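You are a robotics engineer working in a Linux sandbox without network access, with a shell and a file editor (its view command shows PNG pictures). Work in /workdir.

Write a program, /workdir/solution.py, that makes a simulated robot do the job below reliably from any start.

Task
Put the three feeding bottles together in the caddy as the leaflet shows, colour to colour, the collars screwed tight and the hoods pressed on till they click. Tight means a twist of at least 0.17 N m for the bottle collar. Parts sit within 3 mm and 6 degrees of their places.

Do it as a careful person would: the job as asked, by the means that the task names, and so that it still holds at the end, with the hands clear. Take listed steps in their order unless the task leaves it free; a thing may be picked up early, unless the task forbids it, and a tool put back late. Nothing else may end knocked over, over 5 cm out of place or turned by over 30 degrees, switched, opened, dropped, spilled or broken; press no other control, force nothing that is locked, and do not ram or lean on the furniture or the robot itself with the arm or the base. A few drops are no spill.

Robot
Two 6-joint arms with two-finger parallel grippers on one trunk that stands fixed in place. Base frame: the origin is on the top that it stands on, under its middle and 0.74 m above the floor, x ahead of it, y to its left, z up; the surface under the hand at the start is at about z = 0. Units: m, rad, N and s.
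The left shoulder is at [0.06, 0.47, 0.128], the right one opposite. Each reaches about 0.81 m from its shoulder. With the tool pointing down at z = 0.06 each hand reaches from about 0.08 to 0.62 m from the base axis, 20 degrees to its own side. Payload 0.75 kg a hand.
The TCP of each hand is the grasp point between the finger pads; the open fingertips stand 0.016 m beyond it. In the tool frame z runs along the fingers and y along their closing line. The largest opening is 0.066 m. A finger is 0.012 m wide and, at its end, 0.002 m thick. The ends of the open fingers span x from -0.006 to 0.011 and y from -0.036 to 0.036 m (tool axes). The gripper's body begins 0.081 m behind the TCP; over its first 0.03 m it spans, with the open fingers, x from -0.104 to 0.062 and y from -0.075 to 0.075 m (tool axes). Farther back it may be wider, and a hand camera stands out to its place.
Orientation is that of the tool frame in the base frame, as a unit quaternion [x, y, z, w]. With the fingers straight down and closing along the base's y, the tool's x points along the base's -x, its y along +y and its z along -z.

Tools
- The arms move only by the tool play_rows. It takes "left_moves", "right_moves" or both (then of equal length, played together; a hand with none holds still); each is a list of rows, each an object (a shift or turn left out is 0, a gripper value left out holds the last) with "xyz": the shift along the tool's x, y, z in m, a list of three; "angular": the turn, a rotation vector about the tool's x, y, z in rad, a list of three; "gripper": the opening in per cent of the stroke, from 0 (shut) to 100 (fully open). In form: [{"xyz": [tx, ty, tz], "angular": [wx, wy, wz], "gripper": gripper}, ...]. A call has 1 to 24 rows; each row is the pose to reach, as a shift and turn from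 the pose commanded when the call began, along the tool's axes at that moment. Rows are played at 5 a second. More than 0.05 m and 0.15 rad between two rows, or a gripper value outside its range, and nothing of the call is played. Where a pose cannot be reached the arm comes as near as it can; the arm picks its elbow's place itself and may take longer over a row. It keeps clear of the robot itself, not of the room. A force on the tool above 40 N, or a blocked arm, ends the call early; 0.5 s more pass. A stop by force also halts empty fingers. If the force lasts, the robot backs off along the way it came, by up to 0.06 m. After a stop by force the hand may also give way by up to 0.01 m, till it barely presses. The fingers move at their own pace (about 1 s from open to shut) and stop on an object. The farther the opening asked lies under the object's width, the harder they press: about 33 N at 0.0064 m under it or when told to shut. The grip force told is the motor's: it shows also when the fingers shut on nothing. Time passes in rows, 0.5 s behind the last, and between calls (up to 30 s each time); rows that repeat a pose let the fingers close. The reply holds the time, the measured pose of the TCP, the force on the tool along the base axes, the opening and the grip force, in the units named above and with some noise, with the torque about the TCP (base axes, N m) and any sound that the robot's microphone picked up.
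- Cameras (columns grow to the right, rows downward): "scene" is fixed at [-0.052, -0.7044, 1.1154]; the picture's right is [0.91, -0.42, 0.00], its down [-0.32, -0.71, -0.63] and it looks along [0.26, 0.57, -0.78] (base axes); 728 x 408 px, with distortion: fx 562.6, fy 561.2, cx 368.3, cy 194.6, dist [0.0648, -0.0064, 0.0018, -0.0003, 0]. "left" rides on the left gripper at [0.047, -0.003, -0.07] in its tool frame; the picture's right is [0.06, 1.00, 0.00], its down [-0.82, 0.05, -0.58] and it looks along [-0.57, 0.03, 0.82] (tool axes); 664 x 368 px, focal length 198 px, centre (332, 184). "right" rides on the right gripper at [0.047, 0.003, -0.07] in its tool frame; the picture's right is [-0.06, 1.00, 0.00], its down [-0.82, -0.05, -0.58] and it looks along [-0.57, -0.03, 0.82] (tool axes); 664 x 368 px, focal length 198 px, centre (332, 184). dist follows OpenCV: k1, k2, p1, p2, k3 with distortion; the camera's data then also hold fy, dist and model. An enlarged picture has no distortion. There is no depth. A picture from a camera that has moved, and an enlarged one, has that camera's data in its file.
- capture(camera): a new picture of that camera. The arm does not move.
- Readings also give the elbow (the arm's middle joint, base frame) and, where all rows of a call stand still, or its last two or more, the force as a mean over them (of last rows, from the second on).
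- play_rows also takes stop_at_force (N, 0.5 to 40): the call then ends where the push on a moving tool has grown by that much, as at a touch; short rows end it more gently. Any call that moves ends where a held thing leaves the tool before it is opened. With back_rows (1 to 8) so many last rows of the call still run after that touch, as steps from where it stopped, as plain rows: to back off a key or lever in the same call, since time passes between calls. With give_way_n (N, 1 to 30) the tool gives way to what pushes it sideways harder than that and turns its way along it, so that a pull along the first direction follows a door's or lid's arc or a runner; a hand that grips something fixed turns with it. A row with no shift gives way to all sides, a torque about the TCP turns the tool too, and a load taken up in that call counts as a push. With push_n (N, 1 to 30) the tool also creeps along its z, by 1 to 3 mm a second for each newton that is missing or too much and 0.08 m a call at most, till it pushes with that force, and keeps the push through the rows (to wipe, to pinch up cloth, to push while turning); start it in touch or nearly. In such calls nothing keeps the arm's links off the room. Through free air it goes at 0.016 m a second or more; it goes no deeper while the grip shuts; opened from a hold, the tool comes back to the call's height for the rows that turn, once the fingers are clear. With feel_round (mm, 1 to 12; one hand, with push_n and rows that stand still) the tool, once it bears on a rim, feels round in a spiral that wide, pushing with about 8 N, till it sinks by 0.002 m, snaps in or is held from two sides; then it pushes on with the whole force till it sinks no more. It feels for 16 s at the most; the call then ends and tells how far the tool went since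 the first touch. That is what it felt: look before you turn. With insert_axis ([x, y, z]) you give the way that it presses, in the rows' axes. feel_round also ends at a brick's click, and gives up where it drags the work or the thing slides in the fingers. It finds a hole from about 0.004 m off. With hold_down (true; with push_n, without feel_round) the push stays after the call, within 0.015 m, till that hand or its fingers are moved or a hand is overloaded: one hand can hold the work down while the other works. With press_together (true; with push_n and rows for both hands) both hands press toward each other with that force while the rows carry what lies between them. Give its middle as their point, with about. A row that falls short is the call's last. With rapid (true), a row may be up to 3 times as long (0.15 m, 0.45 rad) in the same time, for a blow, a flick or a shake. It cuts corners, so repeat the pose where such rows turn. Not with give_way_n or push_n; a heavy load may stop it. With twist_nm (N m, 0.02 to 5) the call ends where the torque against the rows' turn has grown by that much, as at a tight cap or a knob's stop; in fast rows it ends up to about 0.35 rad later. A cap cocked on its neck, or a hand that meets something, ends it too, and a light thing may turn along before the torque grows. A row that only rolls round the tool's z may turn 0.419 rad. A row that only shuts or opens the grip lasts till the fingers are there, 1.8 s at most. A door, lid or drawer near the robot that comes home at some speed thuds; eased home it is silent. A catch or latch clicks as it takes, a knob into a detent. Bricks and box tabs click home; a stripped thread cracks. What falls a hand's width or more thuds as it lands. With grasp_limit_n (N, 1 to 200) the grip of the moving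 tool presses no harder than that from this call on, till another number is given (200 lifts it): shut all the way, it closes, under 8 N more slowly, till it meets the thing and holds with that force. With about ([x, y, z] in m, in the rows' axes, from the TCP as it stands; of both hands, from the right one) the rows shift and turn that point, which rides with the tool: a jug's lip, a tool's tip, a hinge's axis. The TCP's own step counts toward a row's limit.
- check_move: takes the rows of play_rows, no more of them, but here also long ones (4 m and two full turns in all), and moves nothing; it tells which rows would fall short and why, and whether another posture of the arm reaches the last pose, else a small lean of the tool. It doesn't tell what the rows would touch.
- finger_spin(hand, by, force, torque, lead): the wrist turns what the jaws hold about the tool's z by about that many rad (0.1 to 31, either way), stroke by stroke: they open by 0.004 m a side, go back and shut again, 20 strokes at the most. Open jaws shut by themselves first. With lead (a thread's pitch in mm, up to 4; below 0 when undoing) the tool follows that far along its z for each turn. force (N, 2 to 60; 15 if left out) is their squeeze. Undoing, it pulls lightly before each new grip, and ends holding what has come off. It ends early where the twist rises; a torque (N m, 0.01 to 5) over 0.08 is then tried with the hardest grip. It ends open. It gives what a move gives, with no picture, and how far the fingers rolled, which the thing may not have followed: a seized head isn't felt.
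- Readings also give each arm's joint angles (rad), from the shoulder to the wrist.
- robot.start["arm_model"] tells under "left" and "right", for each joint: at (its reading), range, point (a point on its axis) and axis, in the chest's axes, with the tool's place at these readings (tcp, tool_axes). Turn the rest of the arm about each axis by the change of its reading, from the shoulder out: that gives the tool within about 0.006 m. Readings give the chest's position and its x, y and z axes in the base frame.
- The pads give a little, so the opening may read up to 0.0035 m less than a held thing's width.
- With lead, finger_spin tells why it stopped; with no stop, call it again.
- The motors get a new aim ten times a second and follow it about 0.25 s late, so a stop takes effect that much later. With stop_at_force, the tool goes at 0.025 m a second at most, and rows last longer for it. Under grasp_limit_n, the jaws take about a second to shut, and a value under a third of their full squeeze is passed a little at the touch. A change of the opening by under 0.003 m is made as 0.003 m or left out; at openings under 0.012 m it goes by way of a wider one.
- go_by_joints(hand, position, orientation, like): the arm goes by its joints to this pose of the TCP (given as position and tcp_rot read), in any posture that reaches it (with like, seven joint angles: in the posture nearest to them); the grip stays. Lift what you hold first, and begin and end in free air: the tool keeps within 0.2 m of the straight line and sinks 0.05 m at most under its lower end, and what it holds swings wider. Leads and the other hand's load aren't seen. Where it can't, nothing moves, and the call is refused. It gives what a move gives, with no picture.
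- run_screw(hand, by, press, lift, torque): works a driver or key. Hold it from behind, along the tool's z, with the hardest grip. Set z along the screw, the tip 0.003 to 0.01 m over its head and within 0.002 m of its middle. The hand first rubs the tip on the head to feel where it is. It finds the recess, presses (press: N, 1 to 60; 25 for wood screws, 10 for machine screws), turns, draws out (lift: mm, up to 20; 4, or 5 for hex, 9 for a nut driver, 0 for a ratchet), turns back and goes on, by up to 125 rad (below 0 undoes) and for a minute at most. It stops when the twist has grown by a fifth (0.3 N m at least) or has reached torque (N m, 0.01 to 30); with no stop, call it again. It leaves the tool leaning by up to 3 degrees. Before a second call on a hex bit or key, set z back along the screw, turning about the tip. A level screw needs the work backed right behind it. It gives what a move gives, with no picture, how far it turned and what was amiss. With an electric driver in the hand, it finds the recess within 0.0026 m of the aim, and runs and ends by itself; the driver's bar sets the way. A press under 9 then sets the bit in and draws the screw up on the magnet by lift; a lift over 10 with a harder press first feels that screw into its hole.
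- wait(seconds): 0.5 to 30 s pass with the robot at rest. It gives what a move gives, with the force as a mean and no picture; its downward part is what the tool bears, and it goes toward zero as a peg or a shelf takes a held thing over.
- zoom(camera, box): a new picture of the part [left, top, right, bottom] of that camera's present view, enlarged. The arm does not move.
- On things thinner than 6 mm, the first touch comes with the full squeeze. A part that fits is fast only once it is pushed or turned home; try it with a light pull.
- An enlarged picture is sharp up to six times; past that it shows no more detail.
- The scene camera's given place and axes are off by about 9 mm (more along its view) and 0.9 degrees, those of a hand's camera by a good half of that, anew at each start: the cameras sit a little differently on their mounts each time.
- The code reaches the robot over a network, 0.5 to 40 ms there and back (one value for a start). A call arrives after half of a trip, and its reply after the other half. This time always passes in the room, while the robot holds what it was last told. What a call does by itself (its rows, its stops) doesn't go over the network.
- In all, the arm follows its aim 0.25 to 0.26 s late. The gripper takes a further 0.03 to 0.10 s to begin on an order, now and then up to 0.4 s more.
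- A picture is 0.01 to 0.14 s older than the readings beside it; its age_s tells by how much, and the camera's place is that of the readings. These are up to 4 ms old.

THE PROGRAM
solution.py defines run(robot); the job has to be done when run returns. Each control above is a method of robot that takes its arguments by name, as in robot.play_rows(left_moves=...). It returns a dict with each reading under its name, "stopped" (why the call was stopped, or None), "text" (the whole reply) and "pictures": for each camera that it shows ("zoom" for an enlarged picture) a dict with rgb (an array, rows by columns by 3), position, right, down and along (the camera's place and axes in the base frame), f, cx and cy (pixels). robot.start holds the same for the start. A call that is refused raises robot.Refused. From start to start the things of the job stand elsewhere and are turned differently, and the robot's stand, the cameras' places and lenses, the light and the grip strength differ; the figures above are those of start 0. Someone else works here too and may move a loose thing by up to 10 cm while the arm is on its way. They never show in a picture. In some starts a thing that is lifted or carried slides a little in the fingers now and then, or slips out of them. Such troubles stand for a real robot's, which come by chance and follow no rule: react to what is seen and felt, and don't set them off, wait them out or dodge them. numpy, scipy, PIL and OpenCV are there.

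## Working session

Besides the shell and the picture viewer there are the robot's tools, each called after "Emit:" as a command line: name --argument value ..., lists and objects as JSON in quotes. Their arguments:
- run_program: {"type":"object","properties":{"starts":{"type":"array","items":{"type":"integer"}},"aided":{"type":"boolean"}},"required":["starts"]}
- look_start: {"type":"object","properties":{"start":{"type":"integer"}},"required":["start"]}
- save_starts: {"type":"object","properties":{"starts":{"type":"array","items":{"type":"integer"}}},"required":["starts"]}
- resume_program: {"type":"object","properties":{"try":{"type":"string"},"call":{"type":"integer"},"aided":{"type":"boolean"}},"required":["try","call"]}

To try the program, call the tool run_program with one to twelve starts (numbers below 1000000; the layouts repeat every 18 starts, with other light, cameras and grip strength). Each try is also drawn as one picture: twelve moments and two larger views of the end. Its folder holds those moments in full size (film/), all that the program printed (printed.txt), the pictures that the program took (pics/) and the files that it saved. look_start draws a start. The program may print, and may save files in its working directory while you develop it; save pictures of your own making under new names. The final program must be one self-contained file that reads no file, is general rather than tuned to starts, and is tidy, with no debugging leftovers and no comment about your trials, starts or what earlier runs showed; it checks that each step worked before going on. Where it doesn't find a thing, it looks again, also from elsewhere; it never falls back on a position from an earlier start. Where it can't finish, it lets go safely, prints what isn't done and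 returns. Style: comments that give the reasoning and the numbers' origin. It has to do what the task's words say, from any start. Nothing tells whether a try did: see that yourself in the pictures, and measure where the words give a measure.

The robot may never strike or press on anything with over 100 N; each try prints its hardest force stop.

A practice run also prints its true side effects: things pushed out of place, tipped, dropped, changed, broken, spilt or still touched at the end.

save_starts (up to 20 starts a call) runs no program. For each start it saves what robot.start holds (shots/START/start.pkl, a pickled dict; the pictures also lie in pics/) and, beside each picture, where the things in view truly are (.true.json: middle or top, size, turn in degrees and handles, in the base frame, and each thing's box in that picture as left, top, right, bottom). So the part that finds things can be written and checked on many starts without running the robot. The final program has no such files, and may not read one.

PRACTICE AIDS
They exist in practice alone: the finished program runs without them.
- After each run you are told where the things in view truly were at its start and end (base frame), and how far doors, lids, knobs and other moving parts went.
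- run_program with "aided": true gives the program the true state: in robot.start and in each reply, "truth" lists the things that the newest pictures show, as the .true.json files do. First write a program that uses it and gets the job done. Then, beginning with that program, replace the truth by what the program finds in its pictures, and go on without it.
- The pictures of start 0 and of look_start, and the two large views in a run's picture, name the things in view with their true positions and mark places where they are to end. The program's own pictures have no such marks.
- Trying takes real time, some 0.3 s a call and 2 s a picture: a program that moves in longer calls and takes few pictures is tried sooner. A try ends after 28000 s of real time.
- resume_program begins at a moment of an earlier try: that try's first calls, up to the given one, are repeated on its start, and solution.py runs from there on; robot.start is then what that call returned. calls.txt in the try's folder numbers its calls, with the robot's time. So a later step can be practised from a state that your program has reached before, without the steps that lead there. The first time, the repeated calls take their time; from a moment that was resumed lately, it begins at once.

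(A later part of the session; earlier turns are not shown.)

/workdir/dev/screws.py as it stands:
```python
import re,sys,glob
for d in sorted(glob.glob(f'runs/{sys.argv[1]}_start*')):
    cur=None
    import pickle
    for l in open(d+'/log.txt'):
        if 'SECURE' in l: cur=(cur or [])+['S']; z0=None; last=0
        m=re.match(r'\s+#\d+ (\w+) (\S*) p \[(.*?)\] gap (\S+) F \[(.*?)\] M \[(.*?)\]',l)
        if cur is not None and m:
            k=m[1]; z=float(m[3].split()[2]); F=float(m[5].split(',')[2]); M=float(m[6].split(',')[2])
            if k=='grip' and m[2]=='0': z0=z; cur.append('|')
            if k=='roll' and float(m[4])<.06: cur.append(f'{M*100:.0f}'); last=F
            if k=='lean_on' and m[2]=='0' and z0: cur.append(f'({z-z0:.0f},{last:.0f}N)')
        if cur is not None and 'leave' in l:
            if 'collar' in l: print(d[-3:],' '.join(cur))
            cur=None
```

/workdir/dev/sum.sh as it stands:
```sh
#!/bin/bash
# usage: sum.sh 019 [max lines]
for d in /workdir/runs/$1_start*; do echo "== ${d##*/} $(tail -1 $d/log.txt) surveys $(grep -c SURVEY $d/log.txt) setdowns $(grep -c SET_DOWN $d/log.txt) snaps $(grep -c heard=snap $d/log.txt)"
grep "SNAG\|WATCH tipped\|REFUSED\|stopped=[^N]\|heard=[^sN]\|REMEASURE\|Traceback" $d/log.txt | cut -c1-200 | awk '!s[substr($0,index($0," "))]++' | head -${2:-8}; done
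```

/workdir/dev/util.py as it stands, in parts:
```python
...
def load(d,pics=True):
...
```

Emit:
run_program --starts '[22,26,28,50,51,52,53,54,55,56,57,58]' --aided true

```text
start 22: the program ran to its end; ended at 989 s after 598 calls; force stops 0; side effects: none; picture: runs/022_start22/film.png
truly, at the start (base frame, m): bottle caddy middle [0.301, 0.153, 0.017], turned -92.0 degrees; vented feeding bottle middle [0.428, 0.073, 0.056], turned 63.0 degrees; bottle vent middle [0.328, 0.377, 0.016], turned 156.0 degrees; bottle teat middle [0.413, -0.009, 0.019], turned 139.0 degrees; vented feeding bottle middle [0.139, 0.337, 0.056], turned -2.0 degrees; bottle vent middle [0.494, 0.451, 0.016], turned 7.0 degrees; bottle teat middle [0.186, -0.032, 0.019], turned 173.0 degrees; vented feeding bottle middle [0.299, 0.542, 0.056], turned -41.0 degrees; bottle vent middle [0.435, 0.298, 0.016], turned 143.0 degrees; bottle teat middle [0.184, 0.129, 0.019], turned 55.0 degrees; bottle collar middle [0.338, -0.12, 0.013], turned -158.0 degrees; bottle hood middle [0.099, 0.05, 0.025], turned -35.0 degrees; bottle collar middle [0.558, -0.112, 0.013], turned -169.0 degrees; bottle hood middle [0.484, -0.285, 0.025], turned 106.0 degrees; bottle collar middle [0.389, -0.241, 0.013], turned 91.0 degrees; bottle hood middle [0.207, -0.267, 0.025], turned 154.0 degrees
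truly, at the end (base frame, m): bottle caddy middle [0.299, 0.155, 0.017], turned -92.0 degrees; vented feeding bottle middle [0.302, 0.25, 0.061], turned 22.0 degrees; bottle vent middle [0.298, 0.155, 0.113], turned 82.0 degrees; bottle teat middle [0.295, 0.061, 0.143], turned 89.0 degrees; vented feeding bottle middle [0.299, 0.155, 0.061], turned -33.0 degrees; bottle vent middle [0.302, 0.25, 0.113], turned -80.0 degrees; bottle teat middle [0.298, 0.156, 0.143], turned 81.0 degrees; vented feeding bottle middle [0.296, 0.06, 0.061], turned -163.0 degrees; bottle vent middle [0.295, 0.06, 0.113], turned 62.0 degrees; bottle teat middle [0.302, 0.25, 0.143], turned 34.0 degrees; bottle collar middle [0.302, 0.25, 0.118], turned -2.0 degrees; bottle hood middle [0.302, 0.25, 0.145], turned 18.0 degrees; bottle collar middle [0.299, 0.155, 0.118], turned 45.0 degrees; bottle hood middle [0.299, 0.155, 0.145], turned -171.0 degrees; bottle collar middle [0.296, 0.06, 0.118], turned -104.0 degrees; bottle hood middle [0.296, 0.06, 0.145], turned 166.0 degrees
trying again: the vent has slid in the fingers
trying again: the teat is not where it stood
trying again: the purple hood has slid in the fingers

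start 26: the program ran to its end; ended at 795 s after 496 calls; force stops 0; side effects: none; picture: runs/022_start26/film.png
truly, at the start (base frame, m): bottle caddy middle [0.312, 0.107, 0.017], turned -92.0 degrees; vented feeding bottle middle [0.457, 0.295, 0.056], turned 67.0 degrees; bottle vent middle [0.448, 0.185, 0.016], turned 4.0 degrees; bottle teat middle [0.368, 0.355, 0.019], turned 61.0 degrees; vented feeding bottle middle [0.249, 0.345, 0.056], turned -159.0 degrees; bottle vent middle [0.214, 0.441, 0.016], turned -114.0 degrees; bottle teat middle [0.449, -0.004, 0.019], turned -133.0 degrees; vented feeding bottle middle [0.186, 0.058, 0.056], turned 175.0 degrees; bottle vent middle [0.322, 0.478, 0.016], turned 47.0 degrees; bottle teat middle [0.2, -0.157, 0.019], turned 58.0 degrees; bottle collar middle [0.541, -0.156, 0.013], turned 10.0 degrees; bottle hood middle [0.411, -0.088, 0.025], turned -93.0 degrees; bottle collar middle [0.47, -0.261, 0.013], turned -108.0 degrees; bottle hood middle [0.162, -0.068, 0.025], turned -147.0 degrees; bottle collar middle [0.475, 0.105, 0.013], turned 7.0 degrees; bottle hood middle [0.353, -0.209, 0.025], turned -96.0 degrees
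truly, at the end (base frame, m): bottle caddy middle [0.311, 0.109, 0.017], turned -92.0 degrees; vented feeding bottle middle [0.314, 0.204, 0.061], turned 11.0 degrees; bottle vent middle [0.306, 0.014, 0.113], turned -72.0 degrees; bottle teat middle [0.314, 0.204, 0.143], turned -1.0 degrees; vented feeding bottle middle [0.31, 0.109, 0.061], turned 128.0 degrees; bottle vent middle [0.31, 0.108, 0.113], turned 164.0 degrees; bottle teat middle [0.31, 0.108, 0.143], turned -176.0 degrees; vented feeding bottle middle [0.307, 0.014, 0.061], turned 138.0 degrees; bottle vent middle [0.314, 0.204, 0.113], turned -35.0 degrees; bottle teat middle [0.307, 0.014, 0.143], turned 5.0 degrees; bottle collar middle [0.314, 0.204, 0.118], turned -115.0 degrees; bottle hood middle [0.314, 0.204, 0.145], turned -57.0 degrees; bottle collar middle [0.31, 0.109, 0.118], turned 62.0 degrees; bottle hood middle [0.31, 0.109, 0.145], turned -123.0 degrees; bottle collar middle [0.307, 0.014, 0.118], turned 116.0 degrees; bottle hood middle [0.307, 0.014, 0.145], turned -76.0 degrees

start 28: the program ran to its end; ended at 757 s after 486 calls; force stops 0; side effects: none; picture: runs/022_start28/film.png
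truly, at the start (base frame, m): bottle caddy middle [0.333, -0.007, 0.017], turned -82.0 degrees; vented feeding bottle middle [0.198, 0.422, 0.056], turned 164.0 degrees; bottle vent middle [0.382, 0.216, 0.016], turned -3.0 degrees; bottle teat middle [0.257, 0.284, 0.019], turned -22.0 degrees; vented feeding bottle middle [0.145, 0.079, 0.056], turned 120.0 degrees; bottle vent middle [0.472, 0.317, 0.016], turned 112.0 degrees; bottle teat middle [0.209, 0.164, 0.019], turned -26.0 degrees; vented feeding bottle middle [0.183, -0.05, 0.056], turned -61.0 degrees; bottle vent middle [0.464, 0.106, 0.016], turned -9.0 degrees; bottle teat middle [0.507, 0.222, 0.019], turned 86.0 degrees; bottle collar middle [0.449, -0.302, 0.013], turned -58.0 degrees; bottle hood middle [0.438, -0.21, 0.025], turned 52.0 degrees; bottle collar middle [0.183, -0.261, 0.013], turned 19.0 degrees; bottle hood middle [0.48, -0.402, 0.025], turned -136.0 degrees; bottle collar middle [0.465, -0.025, 0.013], turned -5.0 degrees; bottle hood middle [0.355, -0.227, 0.025], turned 174.0 degrees
truly, at the end (base frame, m): bottle caddy middle [0.331, -0.006, 0.017], turned -82.0 degrees; vented feeding bottle middle [0.319, 0.087, 0.061], turned 99.0 degrees; bottle vent middle [0.331, -0.007, 0.113], turned -100.0 degrees; bottle teat middle [0.319, 0.087, 0.143], turned -65.0 degrees; vented feeding bottle middle [0.331, -0.007, 0.061], turned 63.0 degrees; bottle vent middle [0.319, 0.087, 0.113], turned 34.0 degrees; bottle teat middle [0.343, -0.102, 0.143], turned -51.0 degrees; vented feeding bottle middle [0.344, -0.101, 0.061], turned -147.0 degrees; bottle vent middle [0.343, -0.101, 0.113], turned -82.0 degrees; bottle teat middle [0.332, -0.007, 0.143], turned -24.0 degrees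; bottle collar middle [0.319, 0.087, 0.118], turned 104.0 degrees; bottle hood middle [0.319, 0.087, 0.145], turned 59.0 degrees; bottle collar middle [0.331, -0.007, 0.118], turned 126.0 degrees; bottle hood middle [0.331, -0.007, 0.145], turned -85.0 degrees; bottle collar middle [0.344, -0.101, 0.118], turned 103.0 degrees; bottle hood middle [0.344, -0.101, 0.145], turned -173.0 degrees

start 50: the program ran to its end; ended at 890 s after 546 calls; force stops 0; side effects: none; picture: runs/022_start50/film.png
truly, at the start (base frame, m): bottle caddy middle [0.226, -0.017, 0.017], turned -107.0 degrees; vented feeding bottle middle [0.431, 0.529, 0.056], turned -80.0 degrees; bottle vent middle [0.514, 0.172, 0.016], turned 40.0 degrees; bottle teat middle [0.427, 0.321, 0.019], turned 109.0 degrees; vented feeding bottle middle [0.38, 0.219, 0.056], turned 58.0 degrees; bottle vent middle [0.488, 0.414, 0.016], turned 96.0 degrees; bottle teat middle [0.511, -0.047, 0.019], turned 24.0 degrees; vented feeding bottle middle [0.364, 0.007, 0.056], turned 5.0 degrees; bottle vent middle [0.288, 0.193, 0.016], turned 102.0 degrees; bottle teat middle [0.31, -0.226, 0.019], turned 31.0 degrees; bottle collar middle [0.524, -0.186, 0.013], turned -101.0 degrees; bottle hood middle [0.205, -0.246, 0.025], turned 23.0 degrees; bottle collar middle [0.362, 0.131, 0.013], turned 81.0 degrees; bottle hood middle [0.367, -0.42, 0.025], turned 29.0 degrees; bottle collar middle [0.418, -0.182, 0.013], turned -52.0 degrees; bottle hood middle [0.484, -0.36, 0.025], turned 2.0 degrees
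truly, at the end (base frame, m): bottle caddy middle [0.226, -0.016, 0.017], turned -107.0 degrees; vented feeding bottle middle [0.253, 0.076, 0.061], turned 173.0 degrees; bottle vent middle [0.197, -0.107, 0.113], turned -37.0 degrees; bottle teat middle [0.253, 0.076, 0.143], turned 36.0 degrees; vented feeding bottle middle [0.226, -0.016, 0.061], turned 2.0 degrees; bottle vent middle [0.253, 0.075, 0.113], turned 6.0 degrees; bottle teat middle [0.226, -0.016, 0.143], turned 23.0 degrees; vented feeding bottle middle [0.198, -0.107, 0.061], turned -22.0 degrees; bottle vent middle [0.226, -0.016, 0.113], turned 52.0 degrees; bottle teat middle [0.197, -0.107, 0.143], turned 18.0 degrees; bottle collar middle [0.253, 0.076, 0.118], turned 49.0 degrees; bottle hood middle [0.253, 0.076, 0.145], turned 35.0 degrees; bottle collar middle [0.226, -0.016, 0.118], turned -146.0 degrees; bottle hood middle [0.226, -0.016, 0.145], turned 89.0 degrees; bottle collar middle [0.198, -0.107, 0.118], turned 126.0 degrees; bottle hood middle [0.198, -0.107, 0.145], turned 57.0 degrees
trying again: the fingers did not get the vent
trying again: there is no way to the green ring
trying again: there is no way to the green ring
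trying again: there is no way to the green ring
trying again: there is no way to the green ring

start 51: the program ran to its end; ended at 901 s after 517 calls; force stops 0; side effects: none; picture: runs/022_start51/film.png
truly, at the start (base frame, m): bottle caddy middle [0.353, 0.063, 0.017], turned -96.0 degrees; vented feeding bottle middle [0.473, 0.301, 0.056], turned 107.0 degrees; bottle vent middle [0.194, 0.213, 0.016], turned 155.0 degrees; bottle teat middle [0.218, -0.037, 0.019], turned -128.0 degrees; vented feeding bottle middle [0.256, 0.299, 0.056], turned 54.0 degrees; bottle vent middle [0.482, 0.38, 0.016], turned -118.0 degrees; bottle teat middle [0.362, 0.258, 0.019], turned -67.0 degrees; vented feeding bottle middle [0.229, 0.48, 0.056], turned 112.0 degrees; bottle vent middle [0.345, 0.535, 0.016], turned 33.0 degrees; bottle teat middle [0.459, 0.202, 0.019], turned -150.0 degrees; bottle collar middle [0.417, -0.211, 0.013], turned -119.0 degrees; bottle hood middle [0.567, -0.203, 0.025], turned 146.0 degrees; bottle collar middle [0.228, 0.075, 0.013], turned 122.0 degrees; bottle hood middle [0.354, -0.423, 0.025], turned 81.0 degrees; bottle collar middle [0.47, -0.007, 0.013], turned 121.0 degrees; bottle leaflet middle [0.635, 0.131, 0.133], turned -87.0 degrees
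truly, at the end (base frame, m): bottle caddy middle [0.352, 0.063, 0.017], turned -96.0 degrees; vented feeding bottle middle [0.362, 0.158, 0.061], turned 50.0 degrees; bottle vent middle [0.343, -0.032, 0.113], turned 120.0 degrees; bottle teat middle [0.342, -0.032, 0.143], turned -173.0 degrees; vented feeding bottle middle [0.353, 0.063, 0.061], turned 39.0 degrees; bottle vent middle [0.353, 0.062, 0.113], turned 168.0 degrees; bottle teat middle [0.361, 0.158, 0.143], turned -118.0 degrees; vented feeding bottle middle [0.343, -0.032, 0.061], turned 18.0 degrees; bottle vent middle [0.361, 0.158, 0.113], turned -61.0 degrees; bottle teat middle [0.354, 0.062, 0.143], turned -137.0 degrees; bottle collar middle [0.362, 0.158, 0.118], turned 111.0 degrees; bottle hood middle [0.362, 0.158, 0.145], turned -115.0 degrees; bottle collar middle [0.353, 0.063, 0.118], turned -79.0 degrees; bottle hood middle [0.353, 0.063, 0.145], turned 111.0 degrees; bottle collar middle [0.343, -0.032, 0.118], turned -79.0 degrees; bottle hood middle [0.343, -0.032, 0.145], turned -121.0 degrees
trying again: the green bottle has slid in the fingers
trying again: the orange collar is not where it stood

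start 52: the program ran to its end; ended at 770 s after 471 calls; force stops 0; side effects: none; picture: runs/022_start52/film.png
truly, at the start (base frame, m): bottle caddy middle [0.243, 0.094, 0.017], turned 142.0 degrees; vented feeding bottle middle [0.28, 0.394, 0.056], turned 147.0 degrees; bottle vent middle [0.481, 0.226, 0.016], turned -23.0 degrees; bottle teat middle [0.539, 0.107, 0.019], turned -103.0 degrees; vented feeding bottle middle [0.248, 0.305, 0.056], turned 2.0 degrees; bottle vent middle [0.571, 0.352, 0.016], turned 89.0 degrees; bottle teat middle [0.465, 0.103, 0.019], turned -29.0 degrees; vented feeding bottle middle [0.37, 0.287, 0.056], turned -122.0 degrees; bottle vent middle [0.473, 0.396, 0.016], turned -123.0 degrees; bottle teat middle [0.308, -0.162, 0.019], turned -170.0 degrees; bottle collar middle [0.435, -0.346, 0.013], turned 77.0 degrees; bottle hood middle [0.228, -0.251, 0.025], turned -153.0 degrees; bottle collar middle [0.441, 0.0, 0.013], turned -102.0 degrees; bottle hood middle [0.557, 0.012, 0.025], turned 178.0 degrees; bottle collar middle [0.598, -0.179, 0.013], turned 51.0 degrees; bottle hood middle [0.542, -0.423, 0.025], turned -4.0 degrees
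truly, at the end (base frame, m): bottle caddy middle [0.244, 0.096, 0.017], turned 142.0 degrees; vented feeding bottle middle [0.319, 0.038, 0.061], turned 70.0 degrees; bottle vent middle [0.319, 0.038, 0.113], turned -87.0 degrees; bottle teat middle [0.17, 0.153, 0.143], turned 170.0 degrees; vented feeding bottle middle [0.244, 0.097, 0.061], turned -59.0 degrees; bottle vent middle [0.244, 0.097, 0.113], turned -2.0 degrees; bottle teat middle [0.243, 0.097, 0.143], turned -86.0 degrees; vented feeding bottle middle [0.169, 0.154, 0.061], turned 150.0 degrees; bottle vent middle [0.169, 0.154, 0.113], turned 124.0 degrees; bottle teat middle [0.319, 0.037, 0.143], turned 165.0 degrees; bottle collar middle [0.319, 0.038, 0.118], turned -94.0 degrees; bottle hood middle [0.319, 0.038, 0.145], turned -143.0 degrees; bottle collar middle [0.244, 0.097, 0.118], turned 27.0 degrees; bottle hood middle [0.244, 0.097, 0.145], turned 111.0 degrees; bottle collar middle [0.169, 0.154, 0.118], turned -136.0 degrees; bottle hood middle [0.169, 0.154, 0.145], turned 71.0 degrees

start 53: the program ran to its end; ended at 910 s after 547 calls; force stops 0; side effects: none; picture: runs/022_start53/film.png
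truly, at the start (base frame, m): bottle caddy middle [0.319, 0.044, 0.017], turned -89.0 degrees; vented feeding bottle middle [0.254, 0.399, 0.056], turned -29.0 degrees; bottle vent middle [0.466, 0.314, 0.016], turned 106.0 degrees; bottle teat middle [0.417, -0.044, 0.019], turned 161.0 degrees; vented feeding bottle middle [0.295, 0.28, 0.056], turned -90.0 degrees; bottle vent middle [0.22, 0.208, 0.016], turned 125.0 degrees; bottle teat middle [0.468, 0.105, 0.019], turned 4.0 degrees; vented feeding bottle middle [0.545, 0.184, 0.056], turned 74.0 degrees; bottle vent middle [0.425, 0.186, 0.016], turned -9.0 degrees; bottle teat middle [0.179, 0.052, 0.019], turned -143.0 degrees; bottle collar middle [0.376, -0.173, 0.013], turned -71.0 degrees; bottle hood middle [0.548, -0.125, 0.025], turned 22.0 degrees; bottle collar middle [0.214, -0.186, 0.013], turned 88.0 degrees; bottle hood middle [0.596, -0.284, 0.025], turned -90.0 degrees; bottle collar middle [0.427, 0.034, 0.013], turned -16.0 degrees; bottle hood middle [0.541, 0.028, 0.025], turned 56.0 degrees
truly, at the end (base frame, m): bottle caddy middle [0.318, 0.044, 0.017], turned -88.0 degrees; vented feeding bottle middle [0.316, 0.138, 0.061], turned -100.0 degrees; bottle vent middle [0.317, 0.137, 0.113], turned 34.0 degrees; bottle teat middle [0.32, -0.051, 0.143], turned -10.0 degrees; vented feeding bottle middle [0.319, 0.043, 0.061], turned -151.0 degrees; bottle vent middle [0.318, 0.043, 0.113], turned 87.0 degrees; bottle teat middle [0.317, 0.137, 0.143], turned -47.0 degrees; vented feeding bottle middle [0.32, -0.052, 0.061], turned -3.0 degrees; bottle vent middle [0.32, -0.051, 0.113], turned -115.0 degrees; bottle teat middle [0.318, 0.042, 0.143], turned -166.0 degrees;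 bottle collar middle [0.316, 0.138, 0.118], turned 134.0 degrees; bottle hood middle [0.316, 0.138, 0.145], turned 106.0 degrees; bottle collar middle [0.319, 0.043, 0.118], turned -132.0 degrees; bottle hood middle [0.319, 0.043, 0.145], turned -46.0 degrees; bottle collar middle [0.32, -0.052, 0.118], turned 116.0 degrees; bottle hood middle [0.32, -0.052, 0.145], turned 92.0 degrees
trying again: the purple bottle has slid in the fingers

start 54: the program ran to its end; ended at 849 s after 526 calls; force stops 0; side effects: none; picture: runs/022_start54/film.png
truly, at the start (base frame, m): bottle caddy middle [0.355, 0.124, 0.017], turned -91.0 degrees; vented feeding bottle middle [0.299, 0.473, 0.056], turned 53.0 degrees; bottle vent middle [0.303, 0.569, 0.016], turned -146.0 degrees; bottle teat middle [0.259, 0.317, 0.019], turned 61.0 degrees; vented feeding bottle middle [0.132, 0.209, 0.056], turned -174.0 degrees; bottle vent middle [0.533, 0.414, 0.016], turned 44.0 degrees; bottle teat middle [0.45, 0.142, 0.019], turned 94.0 degrees; vented feeding bottle middle [0.233, 0.213, 0.056], turned 45.0 degrees; bottle vent middle [0.475, 0.33, 0.016], turned 27.0 degrees; bottle teat middle [0.441, -0.225, 0.019], turned -172.0 degrees; bottle collar middle [0.23, 0.004, 0.013], turned 131.0 degrees; bottle hood middle [0.529, 0.072, 0.025], turned -20.0 degrees; bottle collar middle [0.535, -0.15, 0.013], turned 141.0 degrees; bottle hood middle [0.341, -0.204, 0.025], turned 63.0 degrees; bottle collar middle [0.511, -0.242, 0.013], turned 114.0 degrees; bottle hood middle [0.356, -0.328, 0.025], turned -66.0 degrees
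truly, at the end (base frame, m): bottle caddy middle [0.354, 0.124, 0.017], turned -91.0 degrees; vented feeding bottle middle [0.356, 0.22, 0.061], turned -36.0 degrees; bottle vent middle [0.357, 0.22, 0.113], turned 104.0 degrees; bottle teat middle [0.356, 0.22, 0.143], turned 19.0 degrees; vented feeding bottle middle [0.354, 0.125, 0.061], turned -154.0 degrees; bottle vent middle [0.354, 0.125, 0.113], turned -33.0 degrees; bottle teat middle [0.354, 0.126, 0.143], turned 117.0 degrees; vented feeding bottle middle [0.353, 0.029, 0.061], turned 33.0 degrees; bottle vent middle [0.353, 0.029, 0.113], turned -48.0 degrees; bottle teat middle [0.353, 0.029, 0.143], turned -176.0 degrees; bottle collar middle [0.356, 0.22, 0.118], turned -54.0 degrees; bottle hood middle [0.356, 0.22, 0.145], turned -20.0 degrees; bottle collar middle [0.354, 0.125, 0.118], turned 11.0 degrees; bottle hood middle [0.354, 0.125, 0.145], turned 142.0 degrees; bottle collar middle [0.353, 0.029, 0.118], turned -62.0 degrees; bottle hood middle [0.353, 0.029, 0.145], turned -33.0 degrees
trying again: the fingers did not get the purple collar

start 55: the program ran to its end; ended at 824 s after 512 calls; force stops 0; side effects: none; picture: runs/022_start55/film.png
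truly, at the start (base frame, m): bottle caddy middle [0.321, 0.029, 0.017], turned -98.0 degrees; vented feeding bottle middle [0.557, 0.274, 0.056], turned 179.0 degrees; bottle vent middle [0.454, 0.395, 0.016], turned 130.0 degrees; bottle teat middle [0.45, 0.043, 0.019], turned 149.0 degrees; vented feeding bottle middle [0.201, 0.272, 0.056], turned -23.0 degrees; bottle vent middle [0.128, 0.343, 0.016], turned 91.0 degrees; bottle teat middle [0.225, -0.216, 0.019], turned -6.0 degrees; vented feeding bottle middle [0.146, 0.061, 0.056], turned 89.0 degrees; bottle vent middle [0.401, 0.221, 0.016], turned -44.0 degrees; bottle teat middle [0.213, -0.141, 0.019], turned 18.0 degrees; bottle collar middle [0.129, -0.246, 0.013], turned 33.0 degrees; bottle hood middle [0.366, -0.172, 0.025], turned 62.0 degrees; bottle collar middle [0.471, -0.091, 0.013], turned -153.0 degrees; bottle hood middle [0.48, -0.373, 0.025], turned -2.0 degrees; bottle collar middle [0.454, -0.262, 0.013], turned 93.0 degrees; bottle hood middle [0.311, -0.328, 0.025], turned 121.0 degrees
truly, at the end (base frame, m): bottle caddy middle [0.322, 0.027, 0.017], turned -97.0 degrees; vented feeding bottle middle [0.334, 0.121, 0.061], turned 112.0 degrees; bottle vent middle [0.334, 0.121, 0.113], turned 54.0 degrees; bottle teat middle [0.334, 0.121, 0.143], turned 121.0 degrees; vented feeding bottle middle [0.323, 0.027, 0.061], turned -134.0 degrees; bottle vent middle [0.322, 0.027, 0.113], turned -14.0 degrees; bottle teat middle [0.311, -0.068, 0.143], turned -52.0 degrees; vented feeding bottle middle [0.311, -0.068, 0.061], turned 103.0 degrees; bottle teat middle [0.322, 0.027, 0.143], turned -78.0 degrees; bottle collar middle [0.334, 0.121, 0.118], turned -136.0 degrees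; bottle hood middle [0.334, 0.121, 0.145], turned 138.0 degrees; bottle collar middle [0.323, 0.027, 0.118], turned -71.0 degrees; bottle hood middle [0.323, 0.027, 0.145], turned 47.0 degrees; bottle collar middle [0.311, -0.068, 0.118], turned -96.0 degrees; bottle hood middle [0.311, -0.068, 0.145], turned 150.0 degrees

start 56: the program ran to its end; ended at 783 s after 493 calls; force stops 0; side effects: none; picture: runs/022_start56/film.png
truly, at the start (base frame, m): bottle caddy middle [0.244, -0.027, 0.017], turned -82.0 degrees; vented feeding bottle middle [0.44, 0.489, 0.056], turned 92.0 degrees; bottle vent middle [0.202, 0.315, 0.016], turned 62.0 degrees; bottle teat middle [0.442, -0.138, 0.019], turned 178.0 degrees; vented feeding bottle middle [0.447, 0.142, 0.056], turned -101.0 degrees; bottle vent middle [0.359, 0.26, 0.016], turned -118.0 degrees; bottle teat middle [0.512, 0.241, 0.019], turned 16.0 degrees; vented feeding bottle middle [0.377, 0.363, 0.056], turned 126.0 degrees; bottle vent middle [0.226, 0.431, 0.016], turned -121.0 degrees; bottle teat middle [0.223, 0.208, 0.019], turned 156.0 degrees; bottle collar middle [0.447, -0.038, 0.013], turned 117.0 degrees; bottle hood middle [0.306, 0.186, 0.025], turned 171.0 degrees; bottle collar middle [0.316, -0.263, 0.013], turned -127.0 degrees; bottle hood middle [0.471, -0.296, 0.025], turned 136.0 degrees; bottle collar middle [0.508, 0.061, 0.013], turned -171.0 degrees; bottle hood middle [0.542, -0.133, 0.025], turned 96.0 degrees
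truly, at the end (base frame, m): bottle caddy middle [0.247, -0.027, 0.017], turned -84.0 degrees; vented feeding bottle middle [0.237, 0.068, 0.061], turned -11.0 degrees; bottle vent middle [0.246, -0.027, 0.113], turned 1.0 degrees; bottle teat middle [0.257, -0.123, 0.143], turned 175.0 degrees; vented feeding bottle middle [0.247, -0.027, 0.061], turned -165.0 degrees; bottle vent middle [0.257, -0.123, 0.113], turned -176.0 degrees; bottle teat middle [0.237, 0.068, 0.143], turned -66.0 degrees; vented feeding bottle middle [0.257, -0.122, 0.061], turned 50.0 degrees; bottle vent middle [0.237, 0.068, 0.113], turned 153.0 degrees; bottle teat middle [0.246, -0.027, 0.143], turned 108.0 degrees; bottle collar middle [0.237, 0.068, 0.118], turned -82.0 degrees; bottle hood middle [0.237, 0.068, 0.145], turned 154.0 degrees; bottle collar middle [0.247, -0.027, 0.118], turned 47.0 degrees; bottle hood middle [0.247, -0.027, 0.145], turned -180.0 degrees; bottle collar middle [0.257, -0.122, 0.118], turned -3.0 degrees; bottle hood middle [0.257, -0.122, 0.145], turned 122.0 degrees
trying again: the teat is not where it stood

start 57: the program ran to its end; ended at 936 s after 580 calls; force stops 0; side effects: none; picture: runs/022_start57/film.png
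truly, at the start (base frame, m): bottle caddy middle [0.335, 0.119, 0.017], turned -92.0 degrees; vented feeding bottle middle [0.462, 0.265, 0.056], turned -21.0 degrees; bottle vent middle [0.317, 0.334, 0.016], turned 54.0 degrees; bottle teat middle [0.522, 0.378, 0.019], turned 7.0 degrees; vented feeding bottle middle [0.343, 0.5, 0.056], turned -119.0 degrees; bottle vent middle [0.268, 0.614, 0.016], turned 112.0 degrees; bottle teat middle [0.209, 0.146, 0.019], turned -78.0 degrees; vented feeding bottle middle [0.48, 0.124, 0.056], turned 163.0 degrees; bottle vent middle [0.165, 0.243, 0.016], turned 80.0 degrees; bottle teat middle [0.432, -0.125, 0.019], turned 67.0 degrees; bottle collar middle [0.226, -0.109, 0.013], turned 19.0 degrees; bottle hood middle [0.475, -0.008, 0.025], turned 31.0 degrees; bottle collar middle [0.575, -0.266, 0.013], turned 73.0 degrees; bottle hood middle [0.254, -0.319, 0.025], turned -97.0 degrees; bottle collar middle [0.281, -0.213, 0.013], turned -134.0 degrees; bottle hood middle [0.529, -0.129, 0.025], turned 4.0 degrees
truly, at the end (base frame, m): bottle caddy middle [0.335, 0.12, 0.017], turned -92.0 degrees; vented feeding bottle middle [0.338, 0.216, 0.061], turned -97.0 degrees; bottle vent middle [0.333, 0.025, 0.113], turned -17.0 degrees; vented feeding bottle middle [0.335, 0.121, 0.061], turned 173.0 degrees; bottle vent middle [0.335, 0.121, 0.113], turned -12.0 degrees; bottle teat middle [0.334, 0.121, 0.143], turned -105.0 degrees; vented feeding bottle middle [0.333, 0.026, 0.061], turned 101.0 degrees; bottle teat middle [0.333, 0.026, 0.143], turned 46.0 degrees; bottle collar middle [0.338, 0.216, 0.118], turned -27.0 degrees; bottle hood middle [0.338, 0.216, 0.145], turned 38.0 degrees; bottle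 collar middle [0.335, 0.121, 0.118], turned -42.0 degrees; bottle hood middle [0.335, 0.121, 0.145], turned -25.0 degrees; bottle collar middle [0.333, 0.026, 0.118], turned 19.0 degrees; bottle hood middle [0.333, 0.026, 0.145], turned 28.0 degrees
trying again: the purple bottle has slid in the fingers
trying again: the fingers did not get the vent

start 58: the program ran to its end; ended at 833 s after 507 calls; force stops 0; side effects: none; picture: runs/022_start58/film.png
truly, at the start (base frame, m): bottle caddy middle [0.301, 0.153, 0.017], turned -92.0 degrees; vented feeding bottle middle [0.428, 0.073, 0.056], turned 63.0 degrees; bottle vent middle [0.328, 0.377, 0.016], turned 156.0 degrees; bottle teat middle [0.413, -0.009, 0.019], turned 139.0 degrees; vented feeding bottle middle [0.139, 0.337, 0.056], turned -2.0 degrees; bottle vent middle [0.494, 0.451, 0.016], turned 7.0 degrees; bottle teat middle [0.186, -0.032, 0.019], turned 173.0 degrees; vented feeding bottle middle [0.299, 0.542, 0.056], turned -41.0 degrees; bottle vent middle [0.435, 0.298, 0.016], turned 143.0 degrees; bottle teat middle [0.184, 0.129, 0.019], turned 55.0 degrees; bottle collar middle [0.338, -0.12, 0.013], turned -158.0 degrees; bottle hood middle [0.099, 0.05, 0.025], turned -35.0 degrees; bottle collar middle [0.558, -0.112, 0.013], turned -169.0 degrees; bottle hood middle [0.484, -0.285, 0.025], turned 106.0 degrees; bottle collar middle [0.389, -0.241, 0.013], turned 91.0 degrees; bottle hood middle [0.207, -0.267, 0.025], turned 154.0 degrees
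truly, at the end (base frame, m): bottle caddy middle [0.3, 0.155, 0.017], turned -92.0 degrees; vented feeding bottle middle [0.303, 0.25, 0.061], turned 27.0 degrees; bottle vent middle [0.299, 0.156, 0.113], turned 85.0 degrees; bottle teat middle [0.299, 0.156, 0.143], turned 115.0 degrees; vented feeding bottle middle [0.3, 0.156, 0.061], turned -30.0 degrees; bottle vent middle [0.303, 0.25, 0.113], turned -59.0 degrees; bottle teat middle [0.295, 0.059, 0.143], turned 155.0 degrees; vented feeding bottle middle [0.296, 0.06, 0.061], turned -156.0 degrees; bottle vent middle [0.295, 0.059, 0.113], turned 69.0 degrees; bottle teat middle [0.303, 0.25, 0.143], turned 42.0 degrees; bottle collar middle [0.303, 0.25, 0.118], turned 5.0 degrees; bottle hood middle [0.303, 0.25, 0.145], turned 19.0 degrees; bottle collar middle [0.3, 0.156, 0.118], turned 48.0 degrees; bottle hood middle [0.3, 0.156, 0.145], turned -170.0 degrees; bottle collar middle [0.296, 0.06, 0.118], turned -96.0 degrees; bottle hood middle [0.296, 0.06, 0.145], turned 166.0 degrees
trying again: the fingers did not get the vent
```

```bash
cd /workdir; dev/sum.sh 022 4 | cut -c1-130; python dev/screws.py 022 | cut -c1-120; grep -n "TAKE\|PUT\|SET_DOWN\|MOVE_ASIDE\|SNAG\|way_down" runs/022_start50/log.txt | cut -c1-140 | sed -n '/no way/{=;}' | head -5;  grep "TAKE\|PUT\|SET_DOWN\|MOVE_ASIDE\|SNAG\|way_down" runs/022_start50/log.txt | cut -c1-140 | grep -B4 -A4 "no way"
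```

```text
== 022_start22 END 598 calls 989.3 s; real 2391 cpu 148 surveys 2 setdowns 4 snaps 3
#145 SNAG in look: the vent has slid in the fingers
#197 SNAG in take: the teat is not where it stood
#487 SNAG in look: the purple hood has slid in the fingers
== 022_start26 END 496 calls 795.0 s; real 2004 cpu 102 surveys 1 setdowns 1 snaps 3
== 022_start28 END 486 calls 756.8 s; real 1920 cpu 101 surveys 1 setdowns 0 snaps 3
== 022_start50 END 546 calls 890.5 s; real 2039 cpu 101 surveys 1 setdowns 4 snaps 3
#97 SNAG in take: the fingers did not get the vent
#405 SNAG in put: there is no way to the green ring
== 022_start51 END 517 calls 900.9 s; real 2083 cpu 158 surveys 1 setdowns 3 snaps 3
#45 SNAG in look: the green bottle has slid in the fingers
#228 SNAG in take: the orange collar is not where it stood
== 022_start52 END 471 calls 770.5 s; real 1784 cpu 93 surveys 1 setdowns 0 snaps 3
== 022_start53 END 547 calls 909.8 s; real 2095 cpu 124 surveys 1 setdowns 3 snaps 3
#82 SNAG in look: the purple bottle has slid in the fingers
== 022_start54 END 526 calls 849.1 s; real 1912 cpu 103 surveys 1 setdowns 2 snaps 3
#277 SNAG in take: the fingers did not get the purple collar
== 022_start55 END 512 calls 824.3 s; real 1903 cpu 110 surveys 1 setdowns 2 snaps 3
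== 022_start56 END 493 calls 783.4 s; real 1934 cpu 99 surveys 1 setdowns 0 snaps 3
#220 SNAG in take: the teat is not where it stood
== 022_start57 END 580 calls 935.5 s; real 2136 cpu 117 surveys 2 setdowns 3 snaps 3
#82 SNAG in look: the purple bottle has slid in the fingers
#118 SNAG in take: the fingers did not get the vent
== 022_start58 END 507 calls 832.6 s; real 1918 cpu 103 surveys 1 setdowns 2 snaps 3
#141 SNAG in take: the fingers did not get the vent
t22 S 6 7 4 7 10 5 4 50 27 36 35
t22 S 8 6 3 12 7 14 12 25 37 44 42
t22 S 8 5 5 7 10 6 6 37 34 44 43
t26 S 7 8 7 10 7 6 10 34 23 17 31 31 52 45
t26 S 3 4 11 2 5 3 6 33 38 37 32
t26 S 3 -1 3 2 3 3 3 31 33 32 37
t28 S 3 2 8 6 4 4 3 2 39 40 43 39
t28 S 4 -2 5 2 4 2 5 6 3 5 46 22 36 32
t28 S 11 9 1 5 4 9 3 31 35 35 30
t50 S 5 2 6 8 8 4 10 34 26 34 33
t50 S 7 6 11 7 6 4 6 33 26 31 39
t50 S 0 7 6 8 3 7 5 38 34 36 37
t51 S 9 7 6 5 9 10 5 31 35 43 46
t51 S 7 2 8 5 6 4 5 39 31 38 32
t51 S 10 4 3 3 2 5 5 35 40 39 40
t52 S 9 9 8 5 9 7 6 39 25 33 43
t52 S 7 8 4 6 7 10 5 31 40 35 43
t52 S 7 10 8 4 4 1 7 36 21 37 35
t53 S 4 8 6 4 6 5 7 25 39 41 30
t53 S 7 7 5 10 9 3 6 24 34 38 36 32
t53 S 8 4 8 8 9 9 11 34 37 38 46
t54 S 8 4 5 2 11 13 3 37 38 32 32
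t54 S 7 7 7 8 5 4 5 31 30 31 33
t54 S 4 4 4 4 8 2 1 32 36 36 27
t55 S 4 6 5 8 2 1 7 31 28 30 36
t55 S 7 8 7 7 6 3 3 23 39 30 34 40
t55 S 7 7 8 6 7 3 5 31 40 36 45
t56 S 7 8 7 7 9 5 8 33 39 45 42
t56 S 1 1 8 5 5 2 6 29 22 27 36
t56 S 8 7 6 2 3 9 8 36 39 24 49
t57 S 8 3 3 6 4 8 4 33 35 39 43
t57 S 12 13 12 4 8 2 2 6 4 10 34 47 37 44
t57 S 6 2 10 1 3 2 4 31 32 35 24
t58 S 8 8 5 5 7 7 11 44 30 43 33
t58 S 11 9 6 7 11 5 8 39 45 47 52
t58 S 7 11 6 7 8 2 2 36 33 40 44
29
34
39
44
#334 t=554.8 TAKE right green collar[0.522 -0.191 -0.000] [0.54 0.54 0.02 0.00 0.25]
#343 t=568.8 PUT right green ring[0.255 0.071 0.000]
#397 t=652.3 TAKE right green hood[0.203 -0.248 0.000] [0.26 1.00 0.02 0.00 0.25]
#405 t=670.6 PUT right green ring[0.254 0.073 0.000]
#405 SNAG in put: there is no way to the green ring
#406 t=673.0 SET_DOWN right ['right']
  #407 way_down upright lean 0.24 -> [0.301 0.774 0.021 0.000 0.242] at [275 -260 21]
#417 t=690.1 TAKE right green hood[0.276 -0.258 0.000] [0.30 0.78 0.02 0.00 0.25]
#426 t=701.6 PUT right green ring[0.254 0.073 0.000]
#426 SNAG in put: there is no way to the green ring
#427 t=704.0 SET_DOWN right ['right']
  #428 way_down upright lean 0.25 -> [0.301 0.774 0.021 0.000 0.253] at [275 -260 21]
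#438 t=720.4 TAKE right green hood[0.275 -0.259 0.000] [0.30 0.77 0.02 0.00 0.25]
#445 t=730.4 PUT right green ring[0.254 0.073 0.000]
#445 SNAG in put: there is no way to the green ring
#446 t=732.8 SET_DOWN right ['right']
  #447 way_down upright lean 0.25 -> [0.301 0.774 0.021 0.000 0.246] at [275 -260 21]
#457 t=749.7 TAKE right green hood[0.276 -0.260 0.000] [0.30 0.77 0.02 0.00 0.25]
#465 t=760.0 PUT right green ring[0.254 0.073 0.000]
#465 SNAG in put: there is no way to the green ring
#466 t=762.4 SET_DOWN right ['right']
  #467 way_down upright lean 0.25 -> [0.301 0.774 0.021 0.000 0.245] at [275 -260 21]
#477 t=778.9 TAKE right green hood[0.276 -0.258 0.000] [0.30 0.78 0.02 0.00 0.25]
#484 t=789.2 PUT right green ring[0.254 0.073 0.000]
```

```bash
cd /workdir; cat runs/02[12]_start*/log.txt | grep " TAKE " | sed 's/.*TAKE [a-z]* \([a-z]* \)\?\([a-z]*\)\[.*\] \[\(.*\)\]/\2 \3/' | awk '{print $1,$6}' | sort | uniq -c | tr '\n' ';'; echo; python - <<'E'
import pickle,numpy as np
T=pickle.load(open('/workdir/truth18.pkl','rb'))
np.set_printoptions(precision=3,suppress=True,linewidth=200)
for i,L in enumerate(T):
    c=[t for t in L if 'caddy' in t['name']][0]; P=[t for t in L if t['name'].split()[-1] not in('caddy','leaflet')]
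    X=np.array([t['centre'][:2] for t in P]); R=np.array([t['size'][0]/2 for t in P]); D=np.linalg.norm(X[:,None]-X,axis=2)-R[:,None]-R+np.eye(len(X))
    a=np.radians(c['yaw']); loc=(X-c['centre'][:2])@np.array([[np.cos(a),-np.sin(a)],[np.sin(a),np.cos(a)]]); dc=np.hypot(*np.maximum(np.abs(loc)-np.array(c['size'][:2])/2,0).T)-R
    S=np.array([[.06,.47],[.06,-.47]]); r=np.linalg.norm(X[:,None]-S,axis=2).min(1)
    print(i,np.array(c['centre'][:2]),c['yaw'],len(P),'gap',D.min().round(3),'caddy gap',dc.min().round(3),'r',r.min().round(3),r.max().round(3),'origin',np.linalg.norm(X,axis=1).min().round(3))
for k in('bottle','vent','teat','collar','hood'):
    X=np.array([t['centre'][:2] for L in T for t in L if t['name'].split()[-1]==k]); print(k,X.min(0),X.max(0))
print(c['size'])
E
```

```text
      1 bottle 0.00;     16 bottle 0.12;     56 bottle 0.25;      3 bottle 0.37;      1 collar 0.12;     65 collar 0.25;      4 collar 0.37;     12 collar 0.50;      4 collar 0.60;     75 hood 0.25;     11 hood 0.37;      6 hood 0.50;      4 hood 0.60;     67 teat 0.25;      4 teat 0.37;      2 teat 0.50;      2 teat 0.60;      1 vent 0.00;      4 vent 0.12;     64 vent 0.25;      4 vent 0.37;      3 vent 0.50;      3 vent 0.60;Traceback (most recent call last):
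  File "<stdin>", line 5, in <module>
TypeError: 'int' object is not iterable
```

```bash
cd /workdir; python - <<'E'
import pickle,numpy as np
T=pickle.load(open('/workdir/truth18.pkl','rb')); T=[T[i] for i in range(18)]
np.set_printoptions(precision=3,suppress=True,linewidth=200)
for i,L in enumerate(T):
    c=[t for t in L if 'caddy' in t['name']][0]; P=[t for t in L if t['name'].split()[-1] not in('caddy','leaflet')]
    X=np.array([t['centre'][:2] for t in P]); R=np.array([t['size'][0]/2 for t in P]); D=np.linalg.norm(X[:,None]-X,axis=2)-R[:,None]-R+np.eye(len(X))
    a=np.radians(c['yaw']); loc=(X-c['centre'][:2])@np.array([[np.cos(a),-np.sin(a)],[np.sin(a),np.cos(a)]]); dc=np.hypot(*np.maximum(np.abs(loc)-np.array(c['size'][:2])/2,0).T)-R
    S=np.array([[.06,.47],[.06,-.47]]); r=np.linalg.norm(X[:,None]-S,axis=2).min(1)
    rings=np.array(c['centre'][:2])+np.outer([-1,0,1],[np.cos(a),np.sin(a)])*.095
    print(i,np.array(c['centre'][:2]),c['yaw'],len(P),'gap',D.min().round(3),'caddy gap',dc.min().round(3),'r',r.min().round(3),r.max().round(3),'origin',np.linalg.norm(X,axis=1).min().round(3),'rings',np.linalg.norm(rings[:,None]-S,axis=2).min(1), np.linalg.norm(rings,axis=1).min().round(3))
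for k in('bottle','vent','teat','collar','hood'):
    X=np.array([t['centre'][:2] for L in T for t in L if t['name'].split()[-1]==k]); print(k,X.min(0),X.max(0))
print(c['size'])
E
```

```text
0 [0.355 0.124] -91.0 15 gap 0.028 caddy gap 0.029 r 0.239 0.615 origin 0.23 rings [0.389 0.455 0.53 ] 0.355
1 [0.321 0.029] -98.0 15 gap 0.039 caddy gap 0.028 r 0.144 0.578 origin 0.158 rings [0.442 0.512 0.475] 0.315
2 [ 0.244 -0.027] -82.0 15 gap 0.041 caddy gap 0.046 r 0.171 0.607 origin 0.305 rings [0.438 0.48  0.401] 0.24
3 [0.335 0.119] -92.0 15 gap 0.053 caddy gap 0.049 r 0.246 0.621 origin 0.251 rings [0.378 0.446 0.522] 0.333
4 [0.301 0.153] -92.0 15 gap 0.039 caddy gap 0.051 r 0.155 0.613 origin 0.111 rings [0.33  0.398 0.476] 0.303
5 [ 0.215 -0.027] 172.0 15 gap 0.042 caddy gap 0.038 r 0.224 0.664 origin 0.182 rings [0.497 0.469 0.46 ] 0.122
6 [ 0.329 -0.007] 90.0 15 gap 0.044 caddy gap 0.029 r 0.218 0.595 origin 0.15 rings [0.456 0.535 0.467] 0.329
7 [0.32  0.105] -94.0 15 gap 0.039 caddy gap 0.037 r 0.211 0.555 origin 0.163 rings [0.38  0.448 0.525] 0.314
8 [0.312 0.107] -92.0 15 gap 0.04 caddy gap 0.049 r 0.157 0.607 origin 0.176 rings [0.37  0.442 0.521] 0.309
9 [0.336 0.164] -103.0 15 gap 0.039 caddy gap 0.046 r 0.226 0.603 origin 0.181 rings [0.366 0.412 0.473] 0.323
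10 [ 0.333 -0.007] -82.0 15 gap 0.033 caddy gap 0.048 r 0.146 0.602 origin 0.165 rings [0.463 0.537 0.467] 0.331
11 [ 0.348 -0.007] -88.0 15 gap 0.024 caddy gap 0.041 r 0.187 0.603 origin 0.232 rings [0.476 0.545 0.469] 0.348
12 [0.352 0.119] -90.0 15 gap 0.027 caddy gap 0.033 r 0.303 0.648 origin 0.244 rings [0.388 0.457 0.533] 0.353
13 [0.229 0.026] 1.0 15 gap 0.039 caddy gap 0.035 r 0.229 0.594 origin 0.236 rings [0.452 0.475 0.515] 0.136
14 [ 0.226 -0.017] -107.0 15 gap 0.038 caddy gap 0.028 r 0.267 0.618 origin 0.32 rings [0.441 0.482 0.388] 0.226
15 [0.353 0.063] -96.0 15 gap 0.035 caddy gap 0.026 r 0.169 0.618 origin 0.221 rings [0.435 0.501 0.522] 0.345
16 [0.243 0.094] 142.0 15 gap 0.037 caddy gap 0.043 r 0.233 0.676 origin 0.339 rings [0.505 0.418 0.335] 0.227
17 [0.319 0.044] -89.0 15 gap 0.034 caddy gap 0.031 r 0.207 0.653 origin 0.186 rings [0.419 0.499 0.493] 0.322
bottle [ 0.124 -0.05 ] [0.557 0.548]
vent [0.128 0.106] [0.571 0.614]
teat [ 0.179 -0.226] [0.557 0.378]
collar [ 0.129 -0.366] [0.598 0.131]
hood [ 0.099 -0.479] [0.674 0.186]
[0.29, 0.094, 0.034]
```

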